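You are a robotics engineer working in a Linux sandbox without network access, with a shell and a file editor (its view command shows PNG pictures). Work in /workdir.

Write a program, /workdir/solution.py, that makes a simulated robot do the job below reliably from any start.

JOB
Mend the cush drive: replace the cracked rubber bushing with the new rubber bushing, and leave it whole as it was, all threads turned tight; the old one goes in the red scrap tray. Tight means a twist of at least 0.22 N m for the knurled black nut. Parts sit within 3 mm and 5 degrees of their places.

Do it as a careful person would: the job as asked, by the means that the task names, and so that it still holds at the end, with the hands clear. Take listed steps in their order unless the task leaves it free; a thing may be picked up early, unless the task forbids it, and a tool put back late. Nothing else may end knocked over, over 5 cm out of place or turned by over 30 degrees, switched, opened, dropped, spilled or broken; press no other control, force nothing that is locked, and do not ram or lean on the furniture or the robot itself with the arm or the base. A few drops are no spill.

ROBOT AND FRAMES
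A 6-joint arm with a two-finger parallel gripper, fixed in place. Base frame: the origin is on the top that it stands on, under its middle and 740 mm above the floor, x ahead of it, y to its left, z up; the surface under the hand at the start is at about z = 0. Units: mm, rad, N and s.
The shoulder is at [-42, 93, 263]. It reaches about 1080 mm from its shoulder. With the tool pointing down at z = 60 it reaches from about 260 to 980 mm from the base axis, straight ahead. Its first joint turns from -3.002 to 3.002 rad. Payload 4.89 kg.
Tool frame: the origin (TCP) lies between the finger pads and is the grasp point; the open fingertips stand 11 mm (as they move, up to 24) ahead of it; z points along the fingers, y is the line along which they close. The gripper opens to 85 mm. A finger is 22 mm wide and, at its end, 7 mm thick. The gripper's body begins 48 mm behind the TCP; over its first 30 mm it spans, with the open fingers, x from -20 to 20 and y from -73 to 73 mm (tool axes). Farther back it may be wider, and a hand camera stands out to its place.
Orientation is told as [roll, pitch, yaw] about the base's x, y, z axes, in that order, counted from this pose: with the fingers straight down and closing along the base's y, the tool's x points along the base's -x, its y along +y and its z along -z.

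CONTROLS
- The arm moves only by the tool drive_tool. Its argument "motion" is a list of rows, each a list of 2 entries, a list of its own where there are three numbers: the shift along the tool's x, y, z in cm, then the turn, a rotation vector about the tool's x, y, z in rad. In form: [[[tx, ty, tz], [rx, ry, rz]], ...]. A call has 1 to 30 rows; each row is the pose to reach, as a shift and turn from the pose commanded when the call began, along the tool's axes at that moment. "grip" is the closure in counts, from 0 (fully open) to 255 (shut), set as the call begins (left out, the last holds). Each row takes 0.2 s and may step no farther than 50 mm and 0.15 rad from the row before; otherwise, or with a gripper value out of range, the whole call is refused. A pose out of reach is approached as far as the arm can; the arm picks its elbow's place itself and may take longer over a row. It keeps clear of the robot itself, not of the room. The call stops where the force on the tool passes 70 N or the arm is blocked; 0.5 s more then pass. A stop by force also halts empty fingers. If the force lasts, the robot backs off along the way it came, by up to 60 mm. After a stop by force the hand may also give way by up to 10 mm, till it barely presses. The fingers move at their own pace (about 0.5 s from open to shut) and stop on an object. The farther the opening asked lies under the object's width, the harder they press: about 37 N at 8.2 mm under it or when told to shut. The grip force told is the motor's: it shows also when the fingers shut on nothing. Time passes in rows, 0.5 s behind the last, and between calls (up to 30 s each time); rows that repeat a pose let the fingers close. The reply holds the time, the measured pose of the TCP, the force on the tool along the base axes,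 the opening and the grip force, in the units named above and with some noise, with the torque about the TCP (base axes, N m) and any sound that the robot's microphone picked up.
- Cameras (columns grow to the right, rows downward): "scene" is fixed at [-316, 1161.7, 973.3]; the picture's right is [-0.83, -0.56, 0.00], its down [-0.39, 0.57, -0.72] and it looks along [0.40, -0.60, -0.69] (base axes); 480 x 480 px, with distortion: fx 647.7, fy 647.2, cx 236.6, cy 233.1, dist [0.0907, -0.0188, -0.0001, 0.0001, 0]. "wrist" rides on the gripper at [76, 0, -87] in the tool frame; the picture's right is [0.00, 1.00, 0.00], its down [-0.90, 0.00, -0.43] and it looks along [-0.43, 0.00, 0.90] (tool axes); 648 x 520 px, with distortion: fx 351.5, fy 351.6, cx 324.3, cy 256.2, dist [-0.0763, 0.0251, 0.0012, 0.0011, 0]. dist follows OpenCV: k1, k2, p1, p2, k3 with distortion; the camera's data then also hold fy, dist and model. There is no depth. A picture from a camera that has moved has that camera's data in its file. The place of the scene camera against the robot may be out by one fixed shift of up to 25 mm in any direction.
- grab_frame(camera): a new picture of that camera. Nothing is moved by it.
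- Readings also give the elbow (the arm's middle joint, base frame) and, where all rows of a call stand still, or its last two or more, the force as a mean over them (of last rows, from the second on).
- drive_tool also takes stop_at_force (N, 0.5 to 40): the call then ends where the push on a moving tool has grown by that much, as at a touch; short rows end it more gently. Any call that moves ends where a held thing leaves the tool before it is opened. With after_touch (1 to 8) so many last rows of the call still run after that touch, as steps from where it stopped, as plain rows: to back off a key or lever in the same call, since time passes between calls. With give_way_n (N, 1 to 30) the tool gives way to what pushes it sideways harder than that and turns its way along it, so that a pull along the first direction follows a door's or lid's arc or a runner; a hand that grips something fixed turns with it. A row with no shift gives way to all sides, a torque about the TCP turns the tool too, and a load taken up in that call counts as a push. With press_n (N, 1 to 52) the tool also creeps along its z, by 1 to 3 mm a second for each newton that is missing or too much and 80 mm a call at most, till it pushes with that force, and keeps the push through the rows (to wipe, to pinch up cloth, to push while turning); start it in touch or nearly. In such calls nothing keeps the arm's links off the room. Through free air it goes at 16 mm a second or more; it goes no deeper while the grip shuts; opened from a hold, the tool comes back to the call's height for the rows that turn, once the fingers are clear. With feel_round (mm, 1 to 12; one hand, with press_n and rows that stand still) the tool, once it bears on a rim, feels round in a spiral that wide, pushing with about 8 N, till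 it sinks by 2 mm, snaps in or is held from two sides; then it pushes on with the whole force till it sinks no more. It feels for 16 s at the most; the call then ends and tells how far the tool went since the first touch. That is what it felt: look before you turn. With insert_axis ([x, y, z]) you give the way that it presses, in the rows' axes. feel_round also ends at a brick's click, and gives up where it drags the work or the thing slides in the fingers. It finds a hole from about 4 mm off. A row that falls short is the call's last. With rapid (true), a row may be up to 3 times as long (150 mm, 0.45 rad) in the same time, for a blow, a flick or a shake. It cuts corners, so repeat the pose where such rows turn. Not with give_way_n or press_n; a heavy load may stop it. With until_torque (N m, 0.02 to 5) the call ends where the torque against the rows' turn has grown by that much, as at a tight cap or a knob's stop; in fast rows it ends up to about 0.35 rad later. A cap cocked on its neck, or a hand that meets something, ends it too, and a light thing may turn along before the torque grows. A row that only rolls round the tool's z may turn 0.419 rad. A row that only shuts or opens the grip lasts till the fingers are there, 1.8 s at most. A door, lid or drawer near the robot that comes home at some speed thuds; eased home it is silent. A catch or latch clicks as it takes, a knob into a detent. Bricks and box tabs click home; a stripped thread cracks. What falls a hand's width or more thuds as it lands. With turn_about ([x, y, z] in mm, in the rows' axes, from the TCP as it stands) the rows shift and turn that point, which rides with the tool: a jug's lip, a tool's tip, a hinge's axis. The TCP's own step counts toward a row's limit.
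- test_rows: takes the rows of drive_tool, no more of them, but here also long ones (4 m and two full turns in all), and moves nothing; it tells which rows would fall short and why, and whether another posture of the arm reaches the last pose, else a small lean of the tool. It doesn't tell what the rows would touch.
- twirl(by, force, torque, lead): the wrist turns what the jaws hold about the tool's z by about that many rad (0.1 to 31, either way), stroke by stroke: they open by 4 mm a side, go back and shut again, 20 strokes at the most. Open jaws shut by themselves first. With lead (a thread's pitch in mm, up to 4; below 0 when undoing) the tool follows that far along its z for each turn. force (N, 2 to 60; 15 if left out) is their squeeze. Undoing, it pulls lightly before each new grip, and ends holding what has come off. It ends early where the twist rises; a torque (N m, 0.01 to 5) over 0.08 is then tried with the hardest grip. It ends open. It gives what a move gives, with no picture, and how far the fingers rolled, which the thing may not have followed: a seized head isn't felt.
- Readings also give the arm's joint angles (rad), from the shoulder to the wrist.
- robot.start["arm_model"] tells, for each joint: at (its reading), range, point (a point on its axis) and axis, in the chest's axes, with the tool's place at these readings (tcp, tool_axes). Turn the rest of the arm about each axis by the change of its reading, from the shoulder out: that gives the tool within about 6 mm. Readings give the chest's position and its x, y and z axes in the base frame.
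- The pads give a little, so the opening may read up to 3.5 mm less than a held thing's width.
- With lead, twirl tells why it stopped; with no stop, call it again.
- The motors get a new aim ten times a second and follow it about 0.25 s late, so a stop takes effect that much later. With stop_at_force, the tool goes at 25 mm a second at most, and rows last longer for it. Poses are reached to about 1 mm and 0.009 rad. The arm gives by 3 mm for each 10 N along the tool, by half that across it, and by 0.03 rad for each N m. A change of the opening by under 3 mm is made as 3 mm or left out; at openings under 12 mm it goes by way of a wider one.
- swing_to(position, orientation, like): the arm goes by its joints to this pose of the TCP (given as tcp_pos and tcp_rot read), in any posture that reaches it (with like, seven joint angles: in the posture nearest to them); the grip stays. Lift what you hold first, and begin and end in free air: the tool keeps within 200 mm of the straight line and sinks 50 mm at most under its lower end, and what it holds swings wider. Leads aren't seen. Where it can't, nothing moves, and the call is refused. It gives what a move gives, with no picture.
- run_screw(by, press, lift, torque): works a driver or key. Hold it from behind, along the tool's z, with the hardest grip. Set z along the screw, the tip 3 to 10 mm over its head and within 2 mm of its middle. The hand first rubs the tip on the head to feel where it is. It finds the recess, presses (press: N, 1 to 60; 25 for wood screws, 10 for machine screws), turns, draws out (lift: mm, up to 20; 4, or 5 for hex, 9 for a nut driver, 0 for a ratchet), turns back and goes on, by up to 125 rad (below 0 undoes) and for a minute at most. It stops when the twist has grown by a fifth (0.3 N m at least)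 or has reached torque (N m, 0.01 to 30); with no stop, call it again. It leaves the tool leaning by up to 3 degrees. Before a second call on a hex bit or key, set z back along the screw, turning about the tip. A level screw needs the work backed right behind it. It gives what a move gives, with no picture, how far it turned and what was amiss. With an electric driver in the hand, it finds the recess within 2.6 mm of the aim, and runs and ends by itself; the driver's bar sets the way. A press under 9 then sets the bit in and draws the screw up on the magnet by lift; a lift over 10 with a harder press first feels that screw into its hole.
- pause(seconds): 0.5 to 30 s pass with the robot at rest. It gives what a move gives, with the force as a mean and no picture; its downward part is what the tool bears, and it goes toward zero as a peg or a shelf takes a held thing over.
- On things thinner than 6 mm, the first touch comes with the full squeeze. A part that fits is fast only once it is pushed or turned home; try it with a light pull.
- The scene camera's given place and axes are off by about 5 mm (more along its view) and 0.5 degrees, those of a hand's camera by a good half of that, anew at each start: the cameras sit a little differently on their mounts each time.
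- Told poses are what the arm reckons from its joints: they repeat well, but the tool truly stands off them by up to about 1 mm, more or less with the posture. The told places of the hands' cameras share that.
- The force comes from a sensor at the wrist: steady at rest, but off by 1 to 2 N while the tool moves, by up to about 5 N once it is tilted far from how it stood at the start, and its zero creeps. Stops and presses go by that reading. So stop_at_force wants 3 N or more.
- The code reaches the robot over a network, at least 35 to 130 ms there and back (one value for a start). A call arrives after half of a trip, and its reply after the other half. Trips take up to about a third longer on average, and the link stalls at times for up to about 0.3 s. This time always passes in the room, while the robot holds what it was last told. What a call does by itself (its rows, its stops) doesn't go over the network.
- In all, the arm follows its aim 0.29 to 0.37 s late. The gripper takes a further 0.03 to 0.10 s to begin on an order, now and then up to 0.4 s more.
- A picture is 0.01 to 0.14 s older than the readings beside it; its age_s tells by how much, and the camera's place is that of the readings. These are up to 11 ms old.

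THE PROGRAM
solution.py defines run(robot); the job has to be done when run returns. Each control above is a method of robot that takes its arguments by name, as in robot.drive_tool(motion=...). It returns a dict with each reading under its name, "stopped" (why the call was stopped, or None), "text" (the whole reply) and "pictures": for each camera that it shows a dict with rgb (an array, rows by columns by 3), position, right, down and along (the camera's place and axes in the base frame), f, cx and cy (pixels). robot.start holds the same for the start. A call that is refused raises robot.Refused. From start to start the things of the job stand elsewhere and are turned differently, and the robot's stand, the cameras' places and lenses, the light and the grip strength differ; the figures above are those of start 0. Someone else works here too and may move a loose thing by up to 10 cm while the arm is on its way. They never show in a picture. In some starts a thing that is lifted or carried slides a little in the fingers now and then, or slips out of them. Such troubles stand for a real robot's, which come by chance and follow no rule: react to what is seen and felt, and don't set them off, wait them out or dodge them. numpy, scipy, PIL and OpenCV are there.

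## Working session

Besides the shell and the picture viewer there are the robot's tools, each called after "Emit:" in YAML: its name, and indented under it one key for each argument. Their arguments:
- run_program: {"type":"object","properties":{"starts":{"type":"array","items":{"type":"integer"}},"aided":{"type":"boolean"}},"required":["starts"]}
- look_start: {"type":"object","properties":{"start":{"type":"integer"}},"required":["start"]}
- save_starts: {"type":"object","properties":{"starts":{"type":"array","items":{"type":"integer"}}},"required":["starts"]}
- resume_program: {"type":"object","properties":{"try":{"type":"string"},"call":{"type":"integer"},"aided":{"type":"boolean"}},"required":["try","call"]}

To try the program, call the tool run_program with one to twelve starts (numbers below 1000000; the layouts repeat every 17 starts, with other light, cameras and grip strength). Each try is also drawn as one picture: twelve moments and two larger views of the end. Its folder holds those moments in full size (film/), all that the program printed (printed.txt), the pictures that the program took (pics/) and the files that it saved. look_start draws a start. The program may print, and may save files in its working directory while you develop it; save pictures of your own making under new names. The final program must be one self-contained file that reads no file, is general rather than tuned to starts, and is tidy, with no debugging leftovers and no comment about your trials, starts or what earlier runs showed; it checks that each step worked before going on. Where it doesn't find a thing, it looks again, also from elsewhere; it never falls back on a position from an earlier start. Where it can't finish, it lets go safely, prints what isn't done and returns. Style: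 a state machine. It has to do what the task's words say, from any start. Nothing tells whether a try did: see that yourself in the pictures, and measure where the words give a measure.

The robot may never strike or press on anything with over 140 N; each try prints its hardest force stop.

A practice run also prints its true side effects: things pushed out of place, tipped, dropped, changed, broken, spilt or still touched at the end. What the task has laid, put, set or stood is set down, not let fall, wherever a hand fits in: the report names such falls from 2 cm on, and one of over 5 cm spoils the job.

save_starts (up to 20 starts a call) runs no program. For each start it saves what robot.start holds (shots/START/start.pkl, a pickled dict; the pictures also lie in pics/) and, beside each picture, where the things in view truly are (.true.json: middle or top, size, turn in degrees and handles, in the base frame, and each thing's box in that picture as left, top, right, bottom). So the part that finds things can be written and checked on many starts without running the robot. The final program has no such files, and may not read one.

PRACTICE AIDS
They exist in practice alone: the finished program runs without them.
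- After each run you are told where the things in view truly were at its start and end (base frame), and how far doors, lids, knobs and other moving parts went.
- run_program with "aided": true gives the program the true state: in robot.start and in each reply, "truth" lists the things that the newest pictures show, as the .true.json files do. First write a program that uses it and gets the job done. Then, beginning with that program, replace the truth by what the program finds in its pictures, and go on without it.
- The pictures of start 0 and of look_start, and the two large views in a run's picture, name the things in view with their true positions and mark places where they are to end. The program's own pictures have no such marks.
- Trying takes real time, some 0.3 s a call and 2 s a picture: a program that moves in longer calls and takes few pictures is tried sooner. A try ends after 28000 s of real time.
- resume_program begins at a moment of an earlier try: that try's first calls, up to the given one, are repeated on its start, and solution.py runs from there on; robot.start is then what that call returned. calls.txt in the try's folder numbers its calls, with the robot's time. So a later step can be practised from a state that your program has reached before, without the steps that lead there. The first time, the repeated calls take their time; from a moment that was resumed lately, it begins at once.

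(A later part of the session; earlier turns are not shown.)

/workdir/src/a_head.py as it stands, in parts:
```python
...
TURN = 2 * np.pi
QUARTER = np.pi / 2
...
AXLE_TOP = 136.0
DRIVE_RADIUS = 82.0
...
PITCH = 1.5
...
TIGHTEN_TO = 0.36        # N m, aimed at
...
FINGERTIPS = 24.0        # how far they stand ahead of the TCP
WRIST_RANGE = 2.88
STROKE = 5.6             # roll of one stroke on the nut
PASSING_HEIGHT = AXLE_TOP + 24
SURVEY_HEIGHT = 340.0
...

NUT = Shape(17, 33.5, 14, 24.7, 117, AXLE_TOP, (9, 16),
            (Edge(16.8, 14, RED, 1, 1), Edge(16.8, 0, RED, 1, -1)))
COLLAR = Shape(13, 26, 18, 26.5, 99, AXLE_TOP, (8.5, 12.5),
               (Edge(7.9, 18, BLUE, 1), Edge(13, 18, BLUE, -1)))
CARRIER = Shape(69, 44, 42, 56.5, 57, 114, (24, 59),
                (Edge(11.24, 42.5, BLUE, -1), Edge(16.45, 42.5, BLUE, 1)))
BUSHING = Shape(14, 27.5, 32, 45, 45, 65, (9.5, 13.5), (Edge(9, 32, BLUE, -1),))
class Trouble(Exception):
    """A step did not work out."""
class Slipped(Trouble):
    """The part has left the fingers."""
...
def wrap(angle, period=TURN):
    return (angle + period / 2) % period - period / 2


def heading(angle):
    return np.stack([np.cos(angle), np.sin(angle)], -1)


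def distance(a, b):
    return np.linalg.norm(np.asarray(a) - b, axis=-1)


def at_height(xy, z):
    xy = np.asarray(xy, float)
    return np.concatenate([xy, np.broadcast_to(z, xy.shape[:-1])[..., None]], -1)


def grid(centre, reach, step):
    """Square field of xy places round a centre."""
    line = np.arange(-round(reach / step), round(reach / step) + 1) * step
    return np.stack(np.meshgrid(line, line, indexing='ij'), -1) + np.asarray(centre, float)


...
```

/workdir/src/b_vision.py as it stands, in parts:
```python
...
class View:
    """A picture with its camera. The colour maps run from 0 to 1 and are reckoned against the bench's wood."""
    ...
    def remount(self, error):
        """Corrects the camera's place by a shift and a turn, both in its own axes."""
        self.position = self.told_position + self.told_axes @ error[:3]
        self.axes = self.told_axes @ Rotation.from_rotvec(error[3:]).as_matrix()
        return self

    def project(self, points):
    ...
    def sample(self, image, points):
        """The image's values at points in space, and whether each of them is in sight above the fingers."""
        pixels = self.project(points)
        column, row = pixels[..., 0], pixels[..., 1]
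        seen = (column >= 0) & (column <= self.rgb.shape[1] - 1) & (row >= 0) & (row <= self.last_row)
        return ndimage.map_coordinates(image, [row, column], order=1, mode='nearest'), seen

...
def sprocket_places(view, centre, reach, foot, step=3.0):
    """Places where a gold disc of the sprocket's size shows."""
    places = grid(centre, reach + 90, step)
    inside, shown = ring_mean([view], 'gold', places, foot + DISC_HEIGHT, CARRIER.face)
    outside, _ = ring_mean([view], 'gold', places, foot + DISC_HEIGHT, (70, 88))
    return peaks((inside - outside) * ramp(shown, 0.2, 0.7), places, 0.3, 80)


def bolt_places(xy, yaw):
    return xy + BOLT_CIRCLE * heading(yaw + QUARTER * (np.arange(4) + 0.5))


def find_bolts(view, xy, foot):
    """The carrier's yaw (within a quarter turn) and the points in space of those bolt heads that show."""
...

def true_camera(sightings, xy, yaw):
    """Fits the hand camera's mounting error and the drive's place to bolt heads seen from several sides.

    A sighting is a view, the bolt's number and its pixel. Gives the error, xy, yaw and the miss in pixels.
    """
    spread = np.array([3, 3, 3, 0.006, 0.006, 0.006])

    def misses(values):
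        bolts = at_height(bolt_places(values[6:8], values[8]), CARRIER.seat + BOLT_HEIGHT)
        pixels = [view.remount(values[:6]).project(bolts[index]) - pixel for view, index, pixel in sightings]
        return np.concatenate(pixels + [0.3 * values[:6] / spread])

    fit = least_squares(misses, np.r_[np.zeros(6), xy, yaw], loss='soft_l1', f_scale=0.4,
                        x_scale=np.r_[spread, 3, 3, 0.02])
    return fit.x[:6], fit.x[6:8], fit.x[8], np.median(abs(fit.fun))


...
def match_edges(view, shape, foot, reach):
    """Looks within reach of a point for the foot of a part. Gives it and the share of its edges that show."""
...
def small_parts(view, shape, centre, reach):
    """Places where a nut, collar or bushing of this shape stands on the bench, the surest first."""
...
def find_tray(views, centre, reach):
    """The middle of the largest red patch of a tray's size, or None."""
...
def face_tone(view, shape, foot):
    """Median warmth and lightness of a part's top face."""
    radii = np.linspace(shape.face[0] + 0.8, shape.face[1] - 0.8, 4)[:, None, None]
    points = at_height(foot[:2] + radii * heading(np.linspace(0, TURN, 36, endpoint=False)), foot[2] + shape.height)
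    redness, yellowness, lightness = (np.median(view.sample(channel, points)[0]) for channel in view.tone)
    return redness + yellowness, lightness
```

```bash
cd /workdir && cat > src/c_bench.py <<'E'


class Bench:
    """A map of the bare wood round the drive."""
    STEP = 4.0

    def __init__(self, drive, views):
        self.drive = drive
        self.places = grid(drive, 480, self.STEP)
        self.bare = np.zeros(self.places.shape[:2], bool)
        seen, red = self.bare.copy(), self.bare.copy()
        for view in views:
            wood, shown = self.wood_in(view)
            self.bare |= wood & shown
            seen |= shown
            red |= (view.sample(view.red, at_height(self.places, 0))[0] > 0.5) & shown
        covered = ndimage.binary_closing(seen & ~self.bare, iterations=2)
        covered &= (distance(self.places, drive) > DRIVE_RADIUS + 20) & ~ndimage.binary_dilation(red, iterations=3)
        covered = ndimage.binary_fill_holes(covered)
        cores = self.room_in(covered) > 42
        self.from_large = self.room_in(~cores) - 42 if cores.any() else np.full(cores.shape, np.inf)

    def room_in(self, area):
        return ndimage.distance_transform_edt(area) * self.STEP

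    def wood_in(self, view):
        """Where a view shows wood, and where it shows the bench top at all."""
        points = at_height(self.places, 0)
        wood, shown = view.sample(cv2.GaussianBlur(view.wood, (0, 0), 1.5), points)
        for z in (0, 50, 100):
            passing = points + (view.position - points) * z / view.position[2]
            shown &= distance(passing[..., :2], self.drive) > DRIVE_RADIUS
        return wood > 0.45, shown

    def update(self, view):
        wood, shown = self.wood_in(view)
        self.bare[shown] = wood[shown]

    def lookup(self, field, xy):
        cell = (np.asarray(xy, float) - self.places[0, 0]) / self.STEP
        return ndimage.map_coordinates(field.astype(float), np.atleast_2d(cell).T, order=1, mode='nearest')

    def may_hold_part(self, xy):
        """Whether a thing seen here can be a loose part, and not a piece of the drive or a print on the leaflet."""
        return distance(xy, self.drive) > DRIVE_RADIUS + 5 and self.lookup(self.from_large, xy)[0] > 8

    def room(self, taken):
        """Distance from each place to the nearest thing; taken lists further round things as (xy, radius)."""
        room = self.room_in(np.pad(self.bare, 1))[1:-1, 1:-1]
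        for xy, radius in taken:
            room = np.minimum(room, distance(self.places, xy) - radius)
        return room

    def best_spot(self, radius, taken, reachable):
        """A place to set a part down: with room round it, near the drive and away from large things."""
        spare = self.room(taken) - radius
        score = (np.minimum(spare, 45) + 0.3 * np.minimum(self.from_large, 200)
                 - 0.25 * distance(self.places, self.drive))
        score[(spare < 14) | ~reachable(self.places)] = -np.inf
        if np.isinf(score.max()):
            raise Trouble('there is no free place on the bench')
        return self.places[np.unravel_index(score.argmax(), score.shape)]

    def hand_room(self, xy, yaw, opening, taken):
        """The least gap that fingers, knuckles and camera keep when the hand is down at xy."""
        across = heading(yaw + QUARTER) * [[1], [-1]]
        fingers, knuckles = xy + across * (opening / 2 + 4), xy + across * (opening / 2 + 22)
        camera = xy - 76 * heading(yaw)
        low = self.room(taken) + 100.0 * (distance(self.places, xy) < opening / 2 + 45) * self.bare.all()
        gaps = [self.lookup(low, fingers) - 8,
                distance(knuckles, self.drive) - DRIVE_RADIUS - 12, self.lookup(self.from_large, knuckles) - 5,
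                [distance(camera, self.drive) - DRIVE_RADIUS - 15], self.lookup(self.from_large, camera) + 10]
        return np.concatenate(gaps)
E
cat > src/d_arm.py <<'E'


# ---------------------------------------------------------------------------------------------------- moving

def tool_axes(roll, pitch, yaw):
    return Rotation.from_euler('xyz', [roll, pitch, yaw]).as_matrix() @ np.diag([-1.0, 1.0, -1.0])


class Arm:
    """Drives the tool with its fingers pointing down and keeps the newest readings."""

    def __init__(self, robot):
        self.robot = robot
        self.reply = robot.start
        self.held_width = None
        model = robot.start['arm_model']
        self.pivot = np.array(model['point'][0][:2])
        self.sideways = (np.array(model['tcp'][:2]) - self.pivot) @ model['axis'][1][:2]
        self.wrist_range = model['range'][-1][1] - 0.15
        camera = View(robot.start['pictures']['wrist'])
        self.camera_offset = (camera.position - self.position) @ camera.axes
        self.camera_error = np.zeros(6)

    @property
    def position(self):
        return np.array(self.reply['tcp_pos'], float)

    @property
    def axes(self):
        return tool_axes(*self.reply['tcp_rot'])

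    @property
    def yaw(self):
        return self.reply['tcp_rot'][2]

    @property
    def wrist(self):
        return self.reply['joint angles'][-1]

    @property
    def force(self):
        return np.array(self.reply.get('mean force', self.reply['contact_force']), float)

    def reaches(self, xy):
        return abs(distance(xy, self.pivot) - 570) < 270

    def bearing(self, xy):
        """The first joint's angle with the tool over xy."""
        x, y = xy[:2] - self.pivot
        return np.arctan2(y, x) - np.arcsin(self.sideways / np.hypot(x, y))

    def wrist_for(self, xy, yaw):
        """The wrist's angle that gives the tool this yaw over xy."""
        return wrap(self.wrist + self.bearing(xy) - self.bearing(self.position) - (yaw - self.yaw))

    def yaw_for(self, xy, wrist):
        return self.wrist_for(xy, 0.0) - wrist

    def look(self):
        picture = self.robot.grab_frame(camera='wrist')['pictures']['wrist']
        view = View(picture, self.position + View(picture).axes @ self.camera_offset)
        view.last_row = view.project(self.position + self.axes @ [13, 0, FINGERTIPS])[1]
        return view.remount(self.camera_error)

    def drive(self, rows, **options):
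        """Runs rows of (shift, turn) in the tool's axes. Tells whether the stop that was asked for ended them."""
        motion = [[[float(mm) / 10 for mm in shift], [float(angle) for angle in turn]] for shift, turn in rows]
        self.reply = self.robot.drive_tool(motion=motion, **options)
        if self.held_width and self.reply['width'] < self.held_width - 6:
            self.held_width = None
            raise Slipped('the part slipped out of the fingers')
        stop = self.reply['stopped']
        if 'out of reach' in self.reply['text']:
            raise Trouble('a pose was out of reach')
        if stop and 'asked' not in stop and 'press_n' not in options:
            raise Trouble(stop)
        return bool(stop)

    def move(self, *points, turn=0.0, settle=False, **options):
        """Goes straight from point to point, turning the tool's yaw evenly on the way and setting it upright."""
        path = [self.position]
        for point in points:
            count = int(np.ceil(max(distance(point, path[-1]) / 48, abs(turn) / 0.13 / len(points), 1)))
            path += list(np.linspace(path[-1], point, count + 1)[1:])
        rows = []
        for point, yaw in zip(path[1:], self.yaw + np.linspace(0, turn, len(path))[1:]):
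            rows.append(((point - path[0]) @ self.axes,
                         Rotation.from_matrix(self.axes.T @ tool_axes(0, 0, yaw)).as_rotvec()))
        return self.drive(rows + rows[-1:] * settle, **options)

    def roll(self, angle, rise=0.0, step=0.41, hold=0, **options):
        """Turns the wrist (clockwise from above if positive) while rising along the tool's own axis."""
        count = int(np.ceil(max(abs(angle) / step, abs(rise) / 48, 1)))
        parts = np.linspace(0, 1, count + 1)[0 if 'grip' in options else 1:]
        rows = [([0, 0, -rise * part], [0, 0, angle * part]) for part in parts]
        return self.drive(rows + rows[-1:] * hold, **options)

    def rise_to(self, z):
        if self.position[2] < z - 2:
            self.roll(0, z - self.position[2])

    def go(self, xy, z, yaw, clear=0.0):
        """Goes up to the clear height, across and down; of a yaw beyond the wrist's range it takes the nearest."""
        top = max(clear, z)
        wrist = np.clip(self.wrist_for(xy, yaw), -self.wrist_range, self.wrist_range)
        turn = self.wrist + wrap(self.bearing(xy) - self.bearing(self.position)) - wrist
        self.rise_to(top)
        if abs(turn) > 0.6:
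            rolled = np.clip(self.wrist - turn, -self.wrist_range, self.wrist_range) - self.wrist
            self.roll(rolled)
            turn += rolled
        points = [at_height(xy, top)] + [at_height(xy, top), at_height(xy, z)] * bool(top > z + 1)
        self.move(*points, turn=turn, settle=True)

    def feel(self, length, force, gently=0.0):
        """Goes down (or up, by a negative length) till a touch, and slowly over the last stretch."""
        slow = min(gently, abs(length))
        stops = np.sign(length) * np.r_[np.linspace(0, abs(length) - slow, int((abs(length) - slow) / 48) + 2)[1:],
                                        np.linspace(abs(length) - slow, abs(length), int(slow / 2) + 1)[1:]]
        down = np.array([0, 0, -1.0]) @ self.axes
        return self.drive([(down * stop, np.zeros(3)) for stop in stops], stop_at_force=force)

    def open_to(self, width, roll=0.0, rise=0.0):
        self.held_width = None
        self.roll(roll, rise, grip=int(np.clip((85.2 - width) * 3, 0, 255)))

    def shut_on(self, width):
        """Shuts the fingers and tells whether a thing of this width is between them."""
        self.roll(0, grip=255)
        if abs(self.reply['width'] - width) < 3.5:
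            self.held_width = width
        return self.held_width is not None
E
cat > src/e_job.py <<'E'


# ---------------------------------------------------------------------------------------------------- the job

class Place(Enum):
    DRIVE = 'in the drive'
    BENCH = 'on the bench'
    TRAY = 'in the scrap tray'
    HAND = 'in the hand'


class State(Enum):
    FIND_DRIVE = auto()
    TRUE_CAMERA = auto()
    SURVEY = auto()
    NEXT_MOVE = auto()
    FIND_CRACKED = auto()
    UNSCREW = auto()
    TAKE_OUT = auto()
    SEARCH = auto()
    PICK_UP = auto()
    PARK = auto()
    SCRAP = auto()
    FIT = auto()
    SCREW_ON = auto()
    TIGHTEN = auto()
    RECOVER = auto()
    FINISH = auto()
    GIVE_UP = auto()
    DONE = auto()


@dataclass(eq=False)
class Part:
    name: str
    shape: Shape
    place: Place
    xy: np.ndarray = None      # where it was last seen or set down
    yaw: float = 0.0
    spot: np.ndarray = None    # its place to wait on the bench

    @property
    def opening(self):
        return self.shape.width + 12


class Job:
    def __init__(self, robot):
        self.robot = robot
        self.arm = Arm(robot)
        self.nut = Part('nut', NUT, Place.DRIVE)
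        self.collar = Part('collar', COLLAR, Place.DRIVE)
        self.carrier = Part('sprocket carrier', CARRIER, Place.DRIVE)
        self.cracked = Part('cracked bushing', BUSHING, Place.DRIVE)
        self.new = Part('new bushing', BUSHING, Place.BENCH)
        self.parts = [self.nut, self.collar, self.carrier, self.cracked, self.new]
        self.moves = [(self.nut, Place.BENCH), (self.collar, Place.BENCH), (self.carrier, Place.BENCH),
                      (self.cracked, Place.TRAY), (self.new, Place.DRIVE), (self.carrier, Place.DRIVE),
                      (self.collar, Place.DRIVE), (self.nut, Place.DRIVE)]
        self.axle = self.drive_yaw = self.pocket = self.tray = self.bench = None
        self.survey_views = []
        self.hang = 0.0            # how far the held part's foot is under the TCP
        self.held_yaw = 0.0        # the held part's yaw less the tool's
        self.troubles = Counter()

    def run(self, state=State.FIND_DRIVE):
        while state is not State.DONE:
            try:
                state = getattr(self, state.name.lower())()
            except (Trouble, self.robot.Refused) as trouble:
                print(f'{state.name}: {trouble}')
                self.troubles[len(self.moves)] += 1
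                if state is State.GIVE_UP:
                    state = State.DONE
                elif self.bench is None or self.troubles[len(self.moves)] > 5:
                    state = State.GIVE_UP
                else:
                    state = State.RECOVER

    # What the states share

    @property
    def part(self):
        return self.moves[0][0]

    @property
    def passing(self):
        """The TCP's height at which the hand and its load clear the drive."""
        return PASSING_HEIGHT + max(FINGERTIPS, self.hang if self.arm.held_width else 0)

    def go(self, xy, z, yaw):
        near = distance(self.arm.position[:2], xy) < 15 and abs(wrap(yaw - self.arm.yaw)) < 0.3
        self.arm.go(xy, z, yaw, 0 if near else self.passing)

    def seat(self, part):
        return self.pocket if part.shape is BUSHING else self.axle

    def taken(self):
        """The round places on the bench that the other parts take up or are going to."""
        others = [part for part in self.parts if part is not self.part]
        standing = [(part.xy, part.shape.radius + 5) for part in others
                    if part.place is Place.BENCH and part.xy is not None]
        return standing + [(part.spot, part.shape.radius + 5) for part in others
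                           if part.place is Place.DRIVE and part.spot is not None]

    def easiest(self, xy, yaws):
        """Of several yaws, the one within the wrist's range that takes the least turning."""
        wrists = np.array([self.arm.wrist_for(xy, yaw) for yaw in yaws])
        return yaws[np.argmin(abs(wrists - self.arm.wrist) + 10 * (abs(wrists) > self.arm.wrist_range - 0.35))]

    def seat_yaw(self, part):
        """The tool's yaw for taking a part out of the drive or putting it in."""
        if part.shape is BUSHING:
            inward = self.axle - self.pocket
            return np.arctan2(inward[1], inward[0])
        if part is self.carrier:
            if part.place is Place.HAND:
                return self.easiest(self.axle, self.drive_yaw - self.held_yaw + np.pi * np.arange(2))
            return self.easiest(self.axle, self.drive_yaw + QUARTER * np.arange(4))
        return self.arm.yaw_for(self.axle, -STROKE / 2) if part is self.nut else self.arm.yaw

    def bench_yaw(self, part, xy, yaws):
        """Of several yaws for the hand at a place on the bench, the easiest among those with the most room."""
        room = [self.bench.hand_room(xy, yaw, part.opening, self.taken()) for yaw in yaws]
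        room = np.array([np.minimum(gaps, 25).sum() + np.minimum(gaps.min(), 25) for gaps in room])
        room -= 1000 * (abs(np.array([self.arm.wrist_for(xy, yaw) for yaw in yaws])) > self.arm.wrist_range - 0.2)
        return self.easiest(xy, yaws[room > room.max() - 4])

    def grasp(self, part, xy, foot, yaw):
        """From above, lowers the open fingers round a part and shuts them."""
        shape, arm = part.shape, self.arm
        above = at_height(xy, foot + shape.height + FINGERTIPS + 6)
        arm.move(above, turn=wrap(yaw - arm.yaw), settle=True)
        self.centre_on(xy)
        if arm.feel(arm.position[2] - foot - shape.grip, 7) and arm.position[2] > foot + shape.grip + 2.5:
            raise Trouble(f'the fingers met something on their way to the {part.name}')
        if not arm.shut_on(shape.width):
            raise Trouble(f'the fingers missed the {part.name}')
        self.hang, self.held_yaw = arm.position[2] - foot, part.yaw - arm.yaw

    def centre_on(self, xy):
        """Takes out what the arm has left of the way to xy."""
        for _ in range(2):
            if distance(self.arm.position[:2], xy) > 0.3:
                self.arm.move(at_height(xy, self.arm.position[2]), settle=True)

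    def set_down(self, part, xy, yaw, floor):
        """Lowers the held part till it stands, lets go and rises."""
        arm = self.arm
        self.go(xy, floor + self.hang + 45, yaw)
        touched = arm.feel(51, 4, gently=12)
        if not touched or arm.position[2] - self.hang > floor + 14:
            raise Trouble(f'the {part.name} did not come to stand where it should')
        part.xy, part.yaw = arm.position[:2], arm.yaw + self.held_yaw
        arm.open_to(part.opening)
        arm.rise_to(self.passing)

    def free_spot(self, part):
        """Picks a place on the bench for the part and makes sure, from above, that it is still free."""
        radius = max(part.shape.radius, 28)
        for _ in range(4):
            if part.spot is None:
                part.spot = self.bench.best_spot(radius, self.taken(), self.arm.reaches)
            self.go(part.spot, 240, self.arm.yaw)
            view = self.arm.look()
            view.last_row -= 45 * (part.place is Place.HAND)
            self.bench.update(view)
            if self.bench.lookup(self.bench.room(self.taken()), part.spot)[0] > radius + 8:
                return
            part.spot = None
        raise Trouble(f'no place was found to set the {part.name} down')

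    def sightings(self, view, part, centre, reach):
        """Places on the bench where the view shows the part, leaving out those of the other parts."""
        if part is self.carrier:
            places = sprocket_places(view, centre, reach, 0)
        else:
            places = small_parts(view, part.shape, centre, reach)
        return [xy for xy in places if self.bench.may_hold_part(xy) and self.arm.reaches(xy)
                and (self.tray is None or distance(xy, self.tray) > 60)]

    def miss_in_view(self, view, part, xy, foot):
        """How far the part seems to lie from where it should, or None if it does not show there."""
        seen, share = match_edges(view, part.shape, at_height(xy, foot), 9)
        return seen[:2] - xy if share > 0.45 else None

    def pull_test(self):
        """Whether the thread holds the nut against a light pull."""
        self.arm.roll(0, hold=2)
        resting = self.arm.force[2]
        self.arm.roll(0, 2.0, hold=3)
        holds = self.arm.force[2] < resting - 2.0
        self.arm.roll(0, -2.0)
        return holds

    def stroke(self, direction, **options):
        """Takes a new grip on the nut and turns it through the wrist's whole range, following its lead."""
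        arm = self.arm
        arm.open_to(self.nut.opening, roll=-direction * STROKE / 2 - arm.wrist)
        if not arm.shut_on(NUT.width):
            raise Trouble('the fingers missed the nut')
        return arm.roll(direction * STROKE, -direction * PITCH * STROKE / TURN, **options)

    # The states

    def find_drive(self):
        """Goes above what looks like the sprocket in the scene picture; failing that, looks round with the hand."""
        arm = self.arm
        home = arm.position[:2]
        for wrist in (None, 0.0, 2.1, -2.1):
            if wrist is None:
                guesses = sprocket_places(View(self.robot.start['pictures']['scene']), (0, 0), 900, CARRIER.seat, 5)
            else:
                arm.go(home, 520, arm.yaw_for(home, wrist))
                scene = View(self.robot.grab_frame(camera='scene')['pictures']['scene'])
                guesses = (sprocket_places(arm.look(), home, 700, CARRIER.seat, 4)
                           + sprocket_places(scene, (0, 0), 900, CARRIER.seat, 5))
            for guess in filter(arm.reaches, guesses):
                arm.go(guess, SURVEY_HEIGHT, arm.yaw_for(guess, 2.1))
                view = arm.look()
                for xy in sprocket_places(view, guess, 60, CARRIER.seat, 2):
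                    yaw, bolts = find_bolts(view, xy, CARRIER.seat)
                    if len(bolts) >= 3:
                        self.axle, self.drive_yaw, self.survey_views = xy, yaw, [view]
                        return State.TRUE_CAMERA
        raise Trouble('the drive was not found')

    def true_camera(self):
        arm = self.arm
        poses = [(SURVEY_HEIGHT, 0.0), (SURVEY_HEIGHT, -2.1), (215, -2.1), (215, 0.0), (215, 2.1)]
        spare = [(250, 1.0), (250, -1.0), (250, -2.8)]
        views, sightings = list(self.survey_views), []
        for z, wrist in poses + spare:
            arm.go(self.axle, z, arm.yaw_for(self.axle, wrist))
            views.append(arm.look())
            if len(views) <= len(poses):
                continue
            for _ in range(2):
                sightings = []
                for view in views:
                    view.remount(arm.camera_error)
                    for xy in sprocket_places(view, self.axle, 20, CARRIER.seat, 2)[:1]:
                        for bolt in find_bolts(view, xy, CARRIER.seat)[1].values():
                            index = distance(bolt_places(xy, self.drive_yaw), bolt[:2]).argmin()
                            sightings.append((view, index, view.project(bolt)))
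                arm.camera_error, self.axle, self.drive_yaw, miss = true_camera(sightings, self.axle, self.drive_yaw)
            if len(sightings) >= 14 and miss < 0.7:
                self.survey_views = [view.remount(arm.camera_error) for view in views]
                return State.SURVEY
        raise Trouble('the pictures of the drive do not agree with each other')

    def survey(self):
        """Maps the bench, and notes the tray, the new bushing and a place for the carrier."""
        self.bench = Bench(self.axle, self.survey_views)
        self.tray = find_tray(self.survey_views, self.axle, 450)
        seen = [xy for view in self.survey_views for xy in self.sightings(view, self.new, self.axle, 400)]
        if seen:
            self.new.xy = max(seen, key=lambda xy: np.sum(distance(seen, xy) < 6))
        self.survey_views = []
        self.carrier.yaw = self.drive_yaw
        self.carrier.spot = self.bench.best_spot(CARRIER.radius, self.taken(), self.arm.reaches)
        return State.NEXT_MOVE

    def next_move(self):
        if not self.moves:
            return State.FINISH
        part, goal = self.moves[0]
        if part.place is goal:
            self.moves.pop(0)
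            return State.NEXT_MOVE
        if part.place is Place.HAND:
            return {Place.BENCH: State.PARK, Place.TRAY: State.SCRAP, Place.DRIVE: State.FIT}[goal]
        if part.place is not Place.DRIVE:
            return State.SEARCH if part.xy is None else State.PICK_UP
        if part is self.cracked and self.pocket is None:
            return State.FIND_CRACKED
        return State.UNSCREW if part is self.nut else State.TAKE_OUT

    def find_cracked(self):
        """Picks out the bushing whose rubber has gone brown."""
        pockets = bolt_places(self.axle, self.drive_yaw)
        yaws = self.drive_yaw + QUARTER * np.arange(4)
        warmth = []
        for z in (240, 215, 260):
            yaw = self.easiest(self.axle, yaws)
            yaws = yaws[yaws != yaw]
            self.go(self.axle, z, yaw)
            view = self.arm.look()
            warmth.append([face_tone(view, BUSHING, at_height(xy, BUSHING.seat))[0] for xy in pockets])
            second, first = np.sort(np.mean(warmth, 0))[-2:]
            if first > second + 0.2:
                break
        if first < second + 0.08:
            raise Trouble('none of the bushings looks cracked')
        self.pocket = pockets[np.mean(warmth, 0).argmax()]
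        return State.NEXT_MOVE

    def unscrew(self):
        arm, nut = self.arm, self.nut
        arm.open_to(nut.opening)
        self.go(self.axle, self.passing, arm.yaw_for(self.axle, STROKE / 2))
        self.grasp(nut, self.axle, NUT.seat, arm.yaw)
        arm.roll(-STROKE, PITCH * STROKE / TURN)
        for strokes in range(2, 16):
            self.stroke(-1)
            if strokes >= 7 and not self.pull_test():
                nut.place = Place.HAND
                if arm.feel(-(AXLE_TOP + 4 + self.hang - arm.position[2]), 12):
                    raise Trouble('the nut hangs on the axle')
                return State.NEXT_MOVE
        raise Trouble('the nut does not come off')

    def take_out(self):
        arm, part = self.arm, self.part
        if part is self.carrier:
            self.free_spot(part)
        arm.open_to(part.opening - 2 * (part.shape is BUSHING))
        self.go(self.seat(part), self.passing, self.seat_yaw(part))
        self.grasp(part, self.seat(part), part.shape.seat, arm.yaw)
        part.place = Place.HAND
        if arm.feel(part.shape.seat - part.shape.entry - 3, 40):
            raise Trouble(f'the {part.name} sticks')
        return State.NEXT_MOVE

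    def search(self):
        """Looks for the part from above its last place and then from all round the drive."""
        arm, part = self.arm, self.part
        around = self.axle + 150 * heading(QUARTER * np.arange(4))
        vantages = [(part.xy, 250)] * (part.xy is not None) + [(xy, SURVEY_HEIGHT) for xy in (self.axle, *around)]
        for xy, z in vantages:
            for _ in range(2):
                self.go(xy, z, self.easiest(xy, arm.yaw + np.array([2.1, -2.1])))
                seen = self.sightings(arm.look(), part, xy, 400)
                if seen:
                    part.xy = seen[0]
                    return State.PICK_UP
        raise Trouble(f'the {part.name} was not found')

    def pick_up(self):
        arm, part = self.arm, self.part
        carrier = part is self.carrier
        arm.open_to(part.opening + 2)
        for _ in range(4):
            yaw = self.bench_yaw(part, part.xy, part.yaw + QUARTER * np.arange(4) if carrier
                                 else np.linspace(0, TURN, 16, endpoint=False))
            self.go(part.xy, part.shape.height + (135 if carrier else 85), yaw)
            view = arm.look()
            seen = self.sightings(view, part, part.xy, 125)
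            if not seen:
                return State.SEARCH
            xy, turned = min(seen, key=lambda place: distance(place, part.xy)), 0.0
            if carrier:
                pose = carrier_pose(view, xy, 0)
                if pose:
                    xy, turned = pose[0], wrap(pose[1] - part.yaw, QUARTER)
                else:
                    turned = None
            moved, part.xy = distance(xy, part.xy), xy
            if turned is not None:
                part.yaw += turned
                if moved < 8 and abs(turned) < 0.15:
                    self.grasp(part, xy, 0, yaw + turned)
                    part.place = Place.HAND
                    return State.NEXT_MOVE
        raise Trouble(f'the {part.name} could not be made out')

    def park(self):
        part = self.part
        if part is not self.carrier:
            self.free_spot(part)
        yaw = self.bench_yaw(part, part.spot, self.arm.yaw + np.linspace(0, TURN, 16, endpoint=False))
        self.set_down(part, part.spot, yaw, 0)
        part.place = Place.BENCH
        return State.NEXT_MOVE

    def scrap(self):
        arm, part = self.arm, self.part
        vantages = [xy for xy in (self.tray, self.axle, *(self.axle + 150 * heading(QUARTER * np.arange(4))))
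                    if xy is not None]
        for index, xy in enumerate(vantages):
            self.go(xy, SURVEY_HEIGHT if index else 260, arm.yaw)
            found = find_tray([arm.look()], xy, 400)
            if found is not None:
                self.tray = found
                self.set_down(part, found, arm.yaw, 4)
                part.place = Place.TRAY
                return State.NEXT_MOVE
        raise Trouble('the scrap tray was not found')

    def fit(self):
        """Sets the held part over its seat and lowers it till it is home."""
        arm, part = self.arm, self.part
        shape, seat = part.shape, self.seat(part)
        self.go(seat, shape.entry + self.hang + 16, self.seat_yaw(part))
        offset = self.miss_in_view(arm.look(), part, arm.position[:2], arm.position[2] - self.hang)
        if offset is None:
            offset = np.zeros(2)
        aim = seat - offset
        turn = wrap(self.drive_yaw - self.held_yaw - arm.yaw, QUARTER) if part is self.carrier else 0.0
        arm.move(at_height(aim, shape.entry + self.hang + 6), turn=turn, settle=True)
        self.centre_on(aim)
        home = AXLE_TOP - 3.5 if part is self.nut else shape.seat + 2
        for attempt in range(4):
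            if attempt:
                arm.roll(0, hold=2, press_n=12, feel_round=4)
            gap = arm.position[2] - self.hang - (home - 2)
            arm.feel(gap + 6, 6 + 4 * (part is self.carrier), gently=12)
            if arm.position[2] - self.hang < home:
                break
        else:
            raise Trouble(f'the {part.name} does not go home')
        if part is self.nut:
            return State.SCREW_ON
        arm.open_to(part.opening - 2 * (shape is BUSHING))
        arm.rise_to(self.passing + 25)
        part.place, part.spot = Place.DRIVE, None
        miss = self.miss_in_view(arm.look(), part, seat, shape.seat)
        print('seat check', miss)
        return State.NEXT_MOVE

    def screw_on(self):
        arm = self.arm
        arm.roll(STROKE, press_n=5)
        for _ in range(4):
            arm.roll(0, 1.5)
            if self.pull_test():
                break
            arm.open_to(self.nut.opening, roll=-STROKE / 2 - arm.wrist)
            arm.shut_on(NUT.width)
            arm.roll(STROKE, press_n=6)
        else:
            raise Trouble('the nut does not take the thread')
        for _ in range(12):
            if self.stroke(1, until_torque=0.12):
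                return State.TIGHTEN
        raise Trouble('the nut does not come down to its seat')

    def tighten(self):
        arm = self.arm
        if arm.wrist > 1.5:
            arm.open_to(self.nut.opening, roll=-1.6)
            arm.shut_on(NUT.width)
        twist = []
        for _ in range(16):
            arm.roll(0.04, hold=1)
            twist.append(arm.reply['torque'][2])
            if twist[-1] >= TIGHTEN_TO:
                break
        print('twist', twist)
        arm.open_to(self.nut.opening)
        self.nut.place = Place.DRIVE
        return State.NEXT_MOVE

    def recover(self):
        return State.GIVE_UP

    def finish(self):
        self.arm.rise_to(215)
        print('nut check', self.miss_in_view(self.arm.look(), self.nut, self.axle, NUT.seat))
        self.arm.rise_to(SURVEY_HEIGHT)
        print('The cush drive is mended.')
        return State.DONE

    def give_up(self):
        for part, goal in self.moves:
            print(f'Not done: the {part.name} is not {goal.value}.')
        self.arm.rise_to(SURVEY_HEIGHT)
        return State.DONE
E
cat > src/z_tail.py <<'E'


def run(robot):
    Job(robot).run()
E
python3 - <<'E'
p='/workdir/src/b_vision.py'; s=open(p).read()
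s=s.replace('''def true_camera(sightings''','''def carrier_pose(view, xy, foot):
    """The carrier's middle and its yaw within a quarter turn, from its bolts; None if too few of them show."""
    yaw, bolts = find_bolts(view, xy, foot)
    if len(bolts) < 3:
        return None
    heads = np.array(list(bolts.values()))[:, :2]
    fit = least_squares(lambda pose: (bolt_places(pose[:2], pose[2])[list(bolts)] - heads).ravel(), [*xy, yaw])
    return (fit.x[:2], fit.x[2]) if abs(fit.fun).max() < 1.5 else None


def true_camera(sightings''')
open(p,'w').write(s)
p='/workdir/src/c_bench.py'; s=open(p).read()
a=s.index("        low = self.room(taken)"); b=s.index("        return np.concatenate(gaps)")
s=s[:a]+'''        gaps = [distance(fingers, other) - radius - 12 for other, radius in taken]
        gaps += [distance(knuckles, self.drive) - DRIVE_RADIUS - 12, self.lookup(self.from_large, knuckles) - 5,
                 [distance(camera, self.drive) - DRIVE_RADIUS - 15], self.lookup(self.from_large, camera) + 10]
'''+s[b:]
open(p,'w').write(s)
p='/workdir/src/a_head.py'; s=open(p).read()
s=s.replace("WRIST_RANGE = 2.88\n","").replace("24.7, 117","25, 117")
open(p,'w').write(s)
E
cat > dev.py <<'E'


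# ======== development wrapper ========
import json as _json, pickle as _pickle, base64 as _b64, zlib as _zlib, time as _time, traceback as _tb
np.set_printoptions(precision=1, suppress=True, linewidth=200)
_STOP_AT = None
_RESUME = None
#CONFIG
_NAMES = {'nut': 'knurled black nut', 'collar': 'axle collar', 'sprocket carrier': 'gold sprocket carrier',
          'cracked bushing': 'cracked rubber bushing', 'new bushing': 'new rubber bushing'}


class _Spy:
    def __init__(s, robot):
        s.r = robot; s.start = robot.start; s.Refused = robot.Refused; s.n = _RESUME[0] if _RESUME else 0
        s.job = None; s.state = ''; s.last = robot.start; s.log = open('log.jsonl', 'w')

    def __getattr__(s, name):
        def call(**kw):
            s.n += 1
            r = getattr(s.r, name)(**kw)
            if name == 'grab_frame':
                T = r.get('truth', [])
                j = s.job
                s.log.write(_json.dumps(dict(n=s.n, state=s.state, part=j.moves[0][0].name if j.moves else '', cam=kw['camera'],
                    tcp=list(s.last['tcp_pos']), rot=list(s.last['tcp_rot']), width=s.last['width'], err=list(j.arm.camera_error),
                    off=list(j.arm.camera_offset), hang=j.hang, axle=None if j.axle is None else list(j.axle), yaw=j.drive_yaw, truth=T), default=float) + '\n')
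                s.log.flush()
                me = [t for t in T if j.moves and t['name'] == _NAMES[j.moves[0][0].name]]
                print(f'  {s.n} PIC', *[(t['centre'], t['yaw'], t['tilt']) for t in me])
            else:
                s.last = r
                extra = [l[:230] for l in r['text'].split('\n') if not l.startswith(('chest', 'elbow', 'joint', 'clock', 'tcp_', 'contact_f', 'mean f', 'torque', 'width', 'finger_f', 'stopped in row', 'stops so far'))]
                st = r['stopped']
                st = '' if not st else 'TOUCH' if 'changed by as much' in st else 'TORQUE' if 'torque grew' in st else st
                o = {k: v for k, v in kw.items() if k != 'motion'}
                print(f"  {s.n} t{r['clock']} {len(kw.get('motion', []))}r {o or ''} p{r['tcp_pos']} r{r['tcp_rot']} q{r['joint angles'][-1]:.1f} F{r.get('mean force', r['contact_force'])} T{r['torque'][2]} w{r['width']} {st} {extra or ''}".replace(', ', ','))
            return r
        return call


def run(robot):
    spy = _Spy(robot)
    if _RESUME:
        job = Job.__new__(Job); job.__dict__, armdict, state = _load(_RESUME[1])
        job.robot = spy; job.arm = Arm.__new__(Arm); job.arm.__dict__ = armdict; job.arm.robot = spy
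        if 'tcp_pos' in robot.start: job.arm.reply = robot.start
        spy.last = job.arm.reply
        for k, v in Job(_Fake(spy)).__dict__.items() if False else (): job.__dict__.setdefault(k, v)
    else:
        job = Job(spy); state = State.FIND_DRIVE
    spy.job = job
    for st in State:
        name = st.name.lower()
        if hasattr(job, name):
            def wrapped(f=getattr(job, name), st=st):
                if st is not State.NEXT_MOVE:
                    spy.state = st.name
                    print(f'== {st.name} {job.moves[0][0].name if job.moves else ""} (after call {spy.n})')
                    try: open(f'state_{spy.n}.txt', 'w').write(_dump(job, st))
                    except Exception as e: print('no dump', e)
                    if _STOP_AT and st.name == _STOP_AT: return State.DONE
                out = f()
                if st is State.SURVEY:
                    print('axle', job.axle.round(2).tolist(), 'yaw', round(np.degrees(job.drive_yaw), 2), 'cam', job.arm.camera_error[:3], job.arm.camera_error[3:] * 1000, 'tray', job.tray, 'new', job.new.xy, 'spot', job.carrier.spot)
                return out
            setattr(job, name, wrapped)
    try:
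        job.run(state)
    except Exception:
        print(_tb.format_exc())


def _dump(job, st):
    def enc(v):
        if isinstance(v, Part): return ('P', job.parts.index(v))
        if isinstance(v, Place): return ('L', v.name)
        if isinstance(v, Bench): return ('B', {k: x for k, x in v.__dict__.items() if k != 'places'})
        if isinstance(v, (list, tuple)): return ('l' if isinstance(v, list) else 't', [enc(x) for x in v])
        if isinstance(v, View): return ('v', None)
        return ('v', v)
    parts = [{k: (x.name if isinstance(x, Place) else [NUT, COLLAR, CARRIER, BUSHING].index(x) if isinstance(x, Shape) else x) for k, x in p.__dict__.items()} for p in job.parts]
    d = {k: enc(v) for k, v in job.__dict__.items() if k not in ('robot', 'arm') and not callable(v)}
    if job.bench is not None:
        d['bench'][1]['from_large'] = np.clip(job.bench.from_large, -100, 400).round().astype(np.int16)
    arm = {k: v for k, v in job.arm.__dict__.items() if k != 'robot'}
    arm['reply'] = {k: v for k, v in arm['reply'].items() if k not in ('pictures', 'truth')}
    return _b64.b64encode(_zlib.compress(_pickle.dumps((parts, d, arm, st.name)))).decode()


def _load(text):
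    parts, d, arm, st = _pickle.loads(_zlib.decompress(_b64.b64decode(text)))
    P = []
    for p in parts:
        q = Part(p['name'], [NUT, COLLAR, CARRIER, BUSHING][p['shape']], Place[p['place']])
        q.__dict__.update({k: v for k, v in p.items() if k not in ('shape', 'place')}); P.append(q)
    def dec(e):
        k, v = e
        if k == 'P': return P[v]
        if k == 'L': return Place[v]
        if k == 'B':
            b = Bench.__new__(Bench); b.__dict__.update(v); b.places = grid(b.drive, (len(b.bare) // 2) * b.STEP, b.STEP); return b
        if k in 'lt': return (list if k == 'l' else tuple)(dec(x) for x in v)
        return v
    return {k: dec(v) for k, v in d.items()}, arm, State[st]
E
cat > mk.py <<'E'
"""mk.py [final] | [stop=STATE] [resume=runs/xxx:call] [patch=file]"""
import sys, glob
src=''.join(open(f).read() for f in sorted(glob.glob('/workdir/src/*.py')))
a=dict(x.split('=') if '=' in x else (x,1) for x in sys.argv[1:])
if 'final' not in a:
    cfg=''
    if 'stop' in a: cfg+=f"_STOP_AT = {a['stop']!r}\n"
    if 'resume' in a:
        r,c=a['resume'].split(':'); f=glob.glob(f'/workdir/runs/{r}*/**/state_{c}.txt',recursive=True)[0]
        cfg+=f"_RESUME = ({c}, {open(f).read()!r})\n"
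    src+=open('/workdir/dev.py').read().replace('#CONFIG\n',cfg)
    if 'patch' in a: src+='\n'+open(a['patch']).read()
compile(src,'s','exec'); open('/workdir/solution.py','w').write(src); print(len(src.split('\n')),'lines')
E
python3 mk.py stop=UNSCREW
```

```text
1139 lines
```

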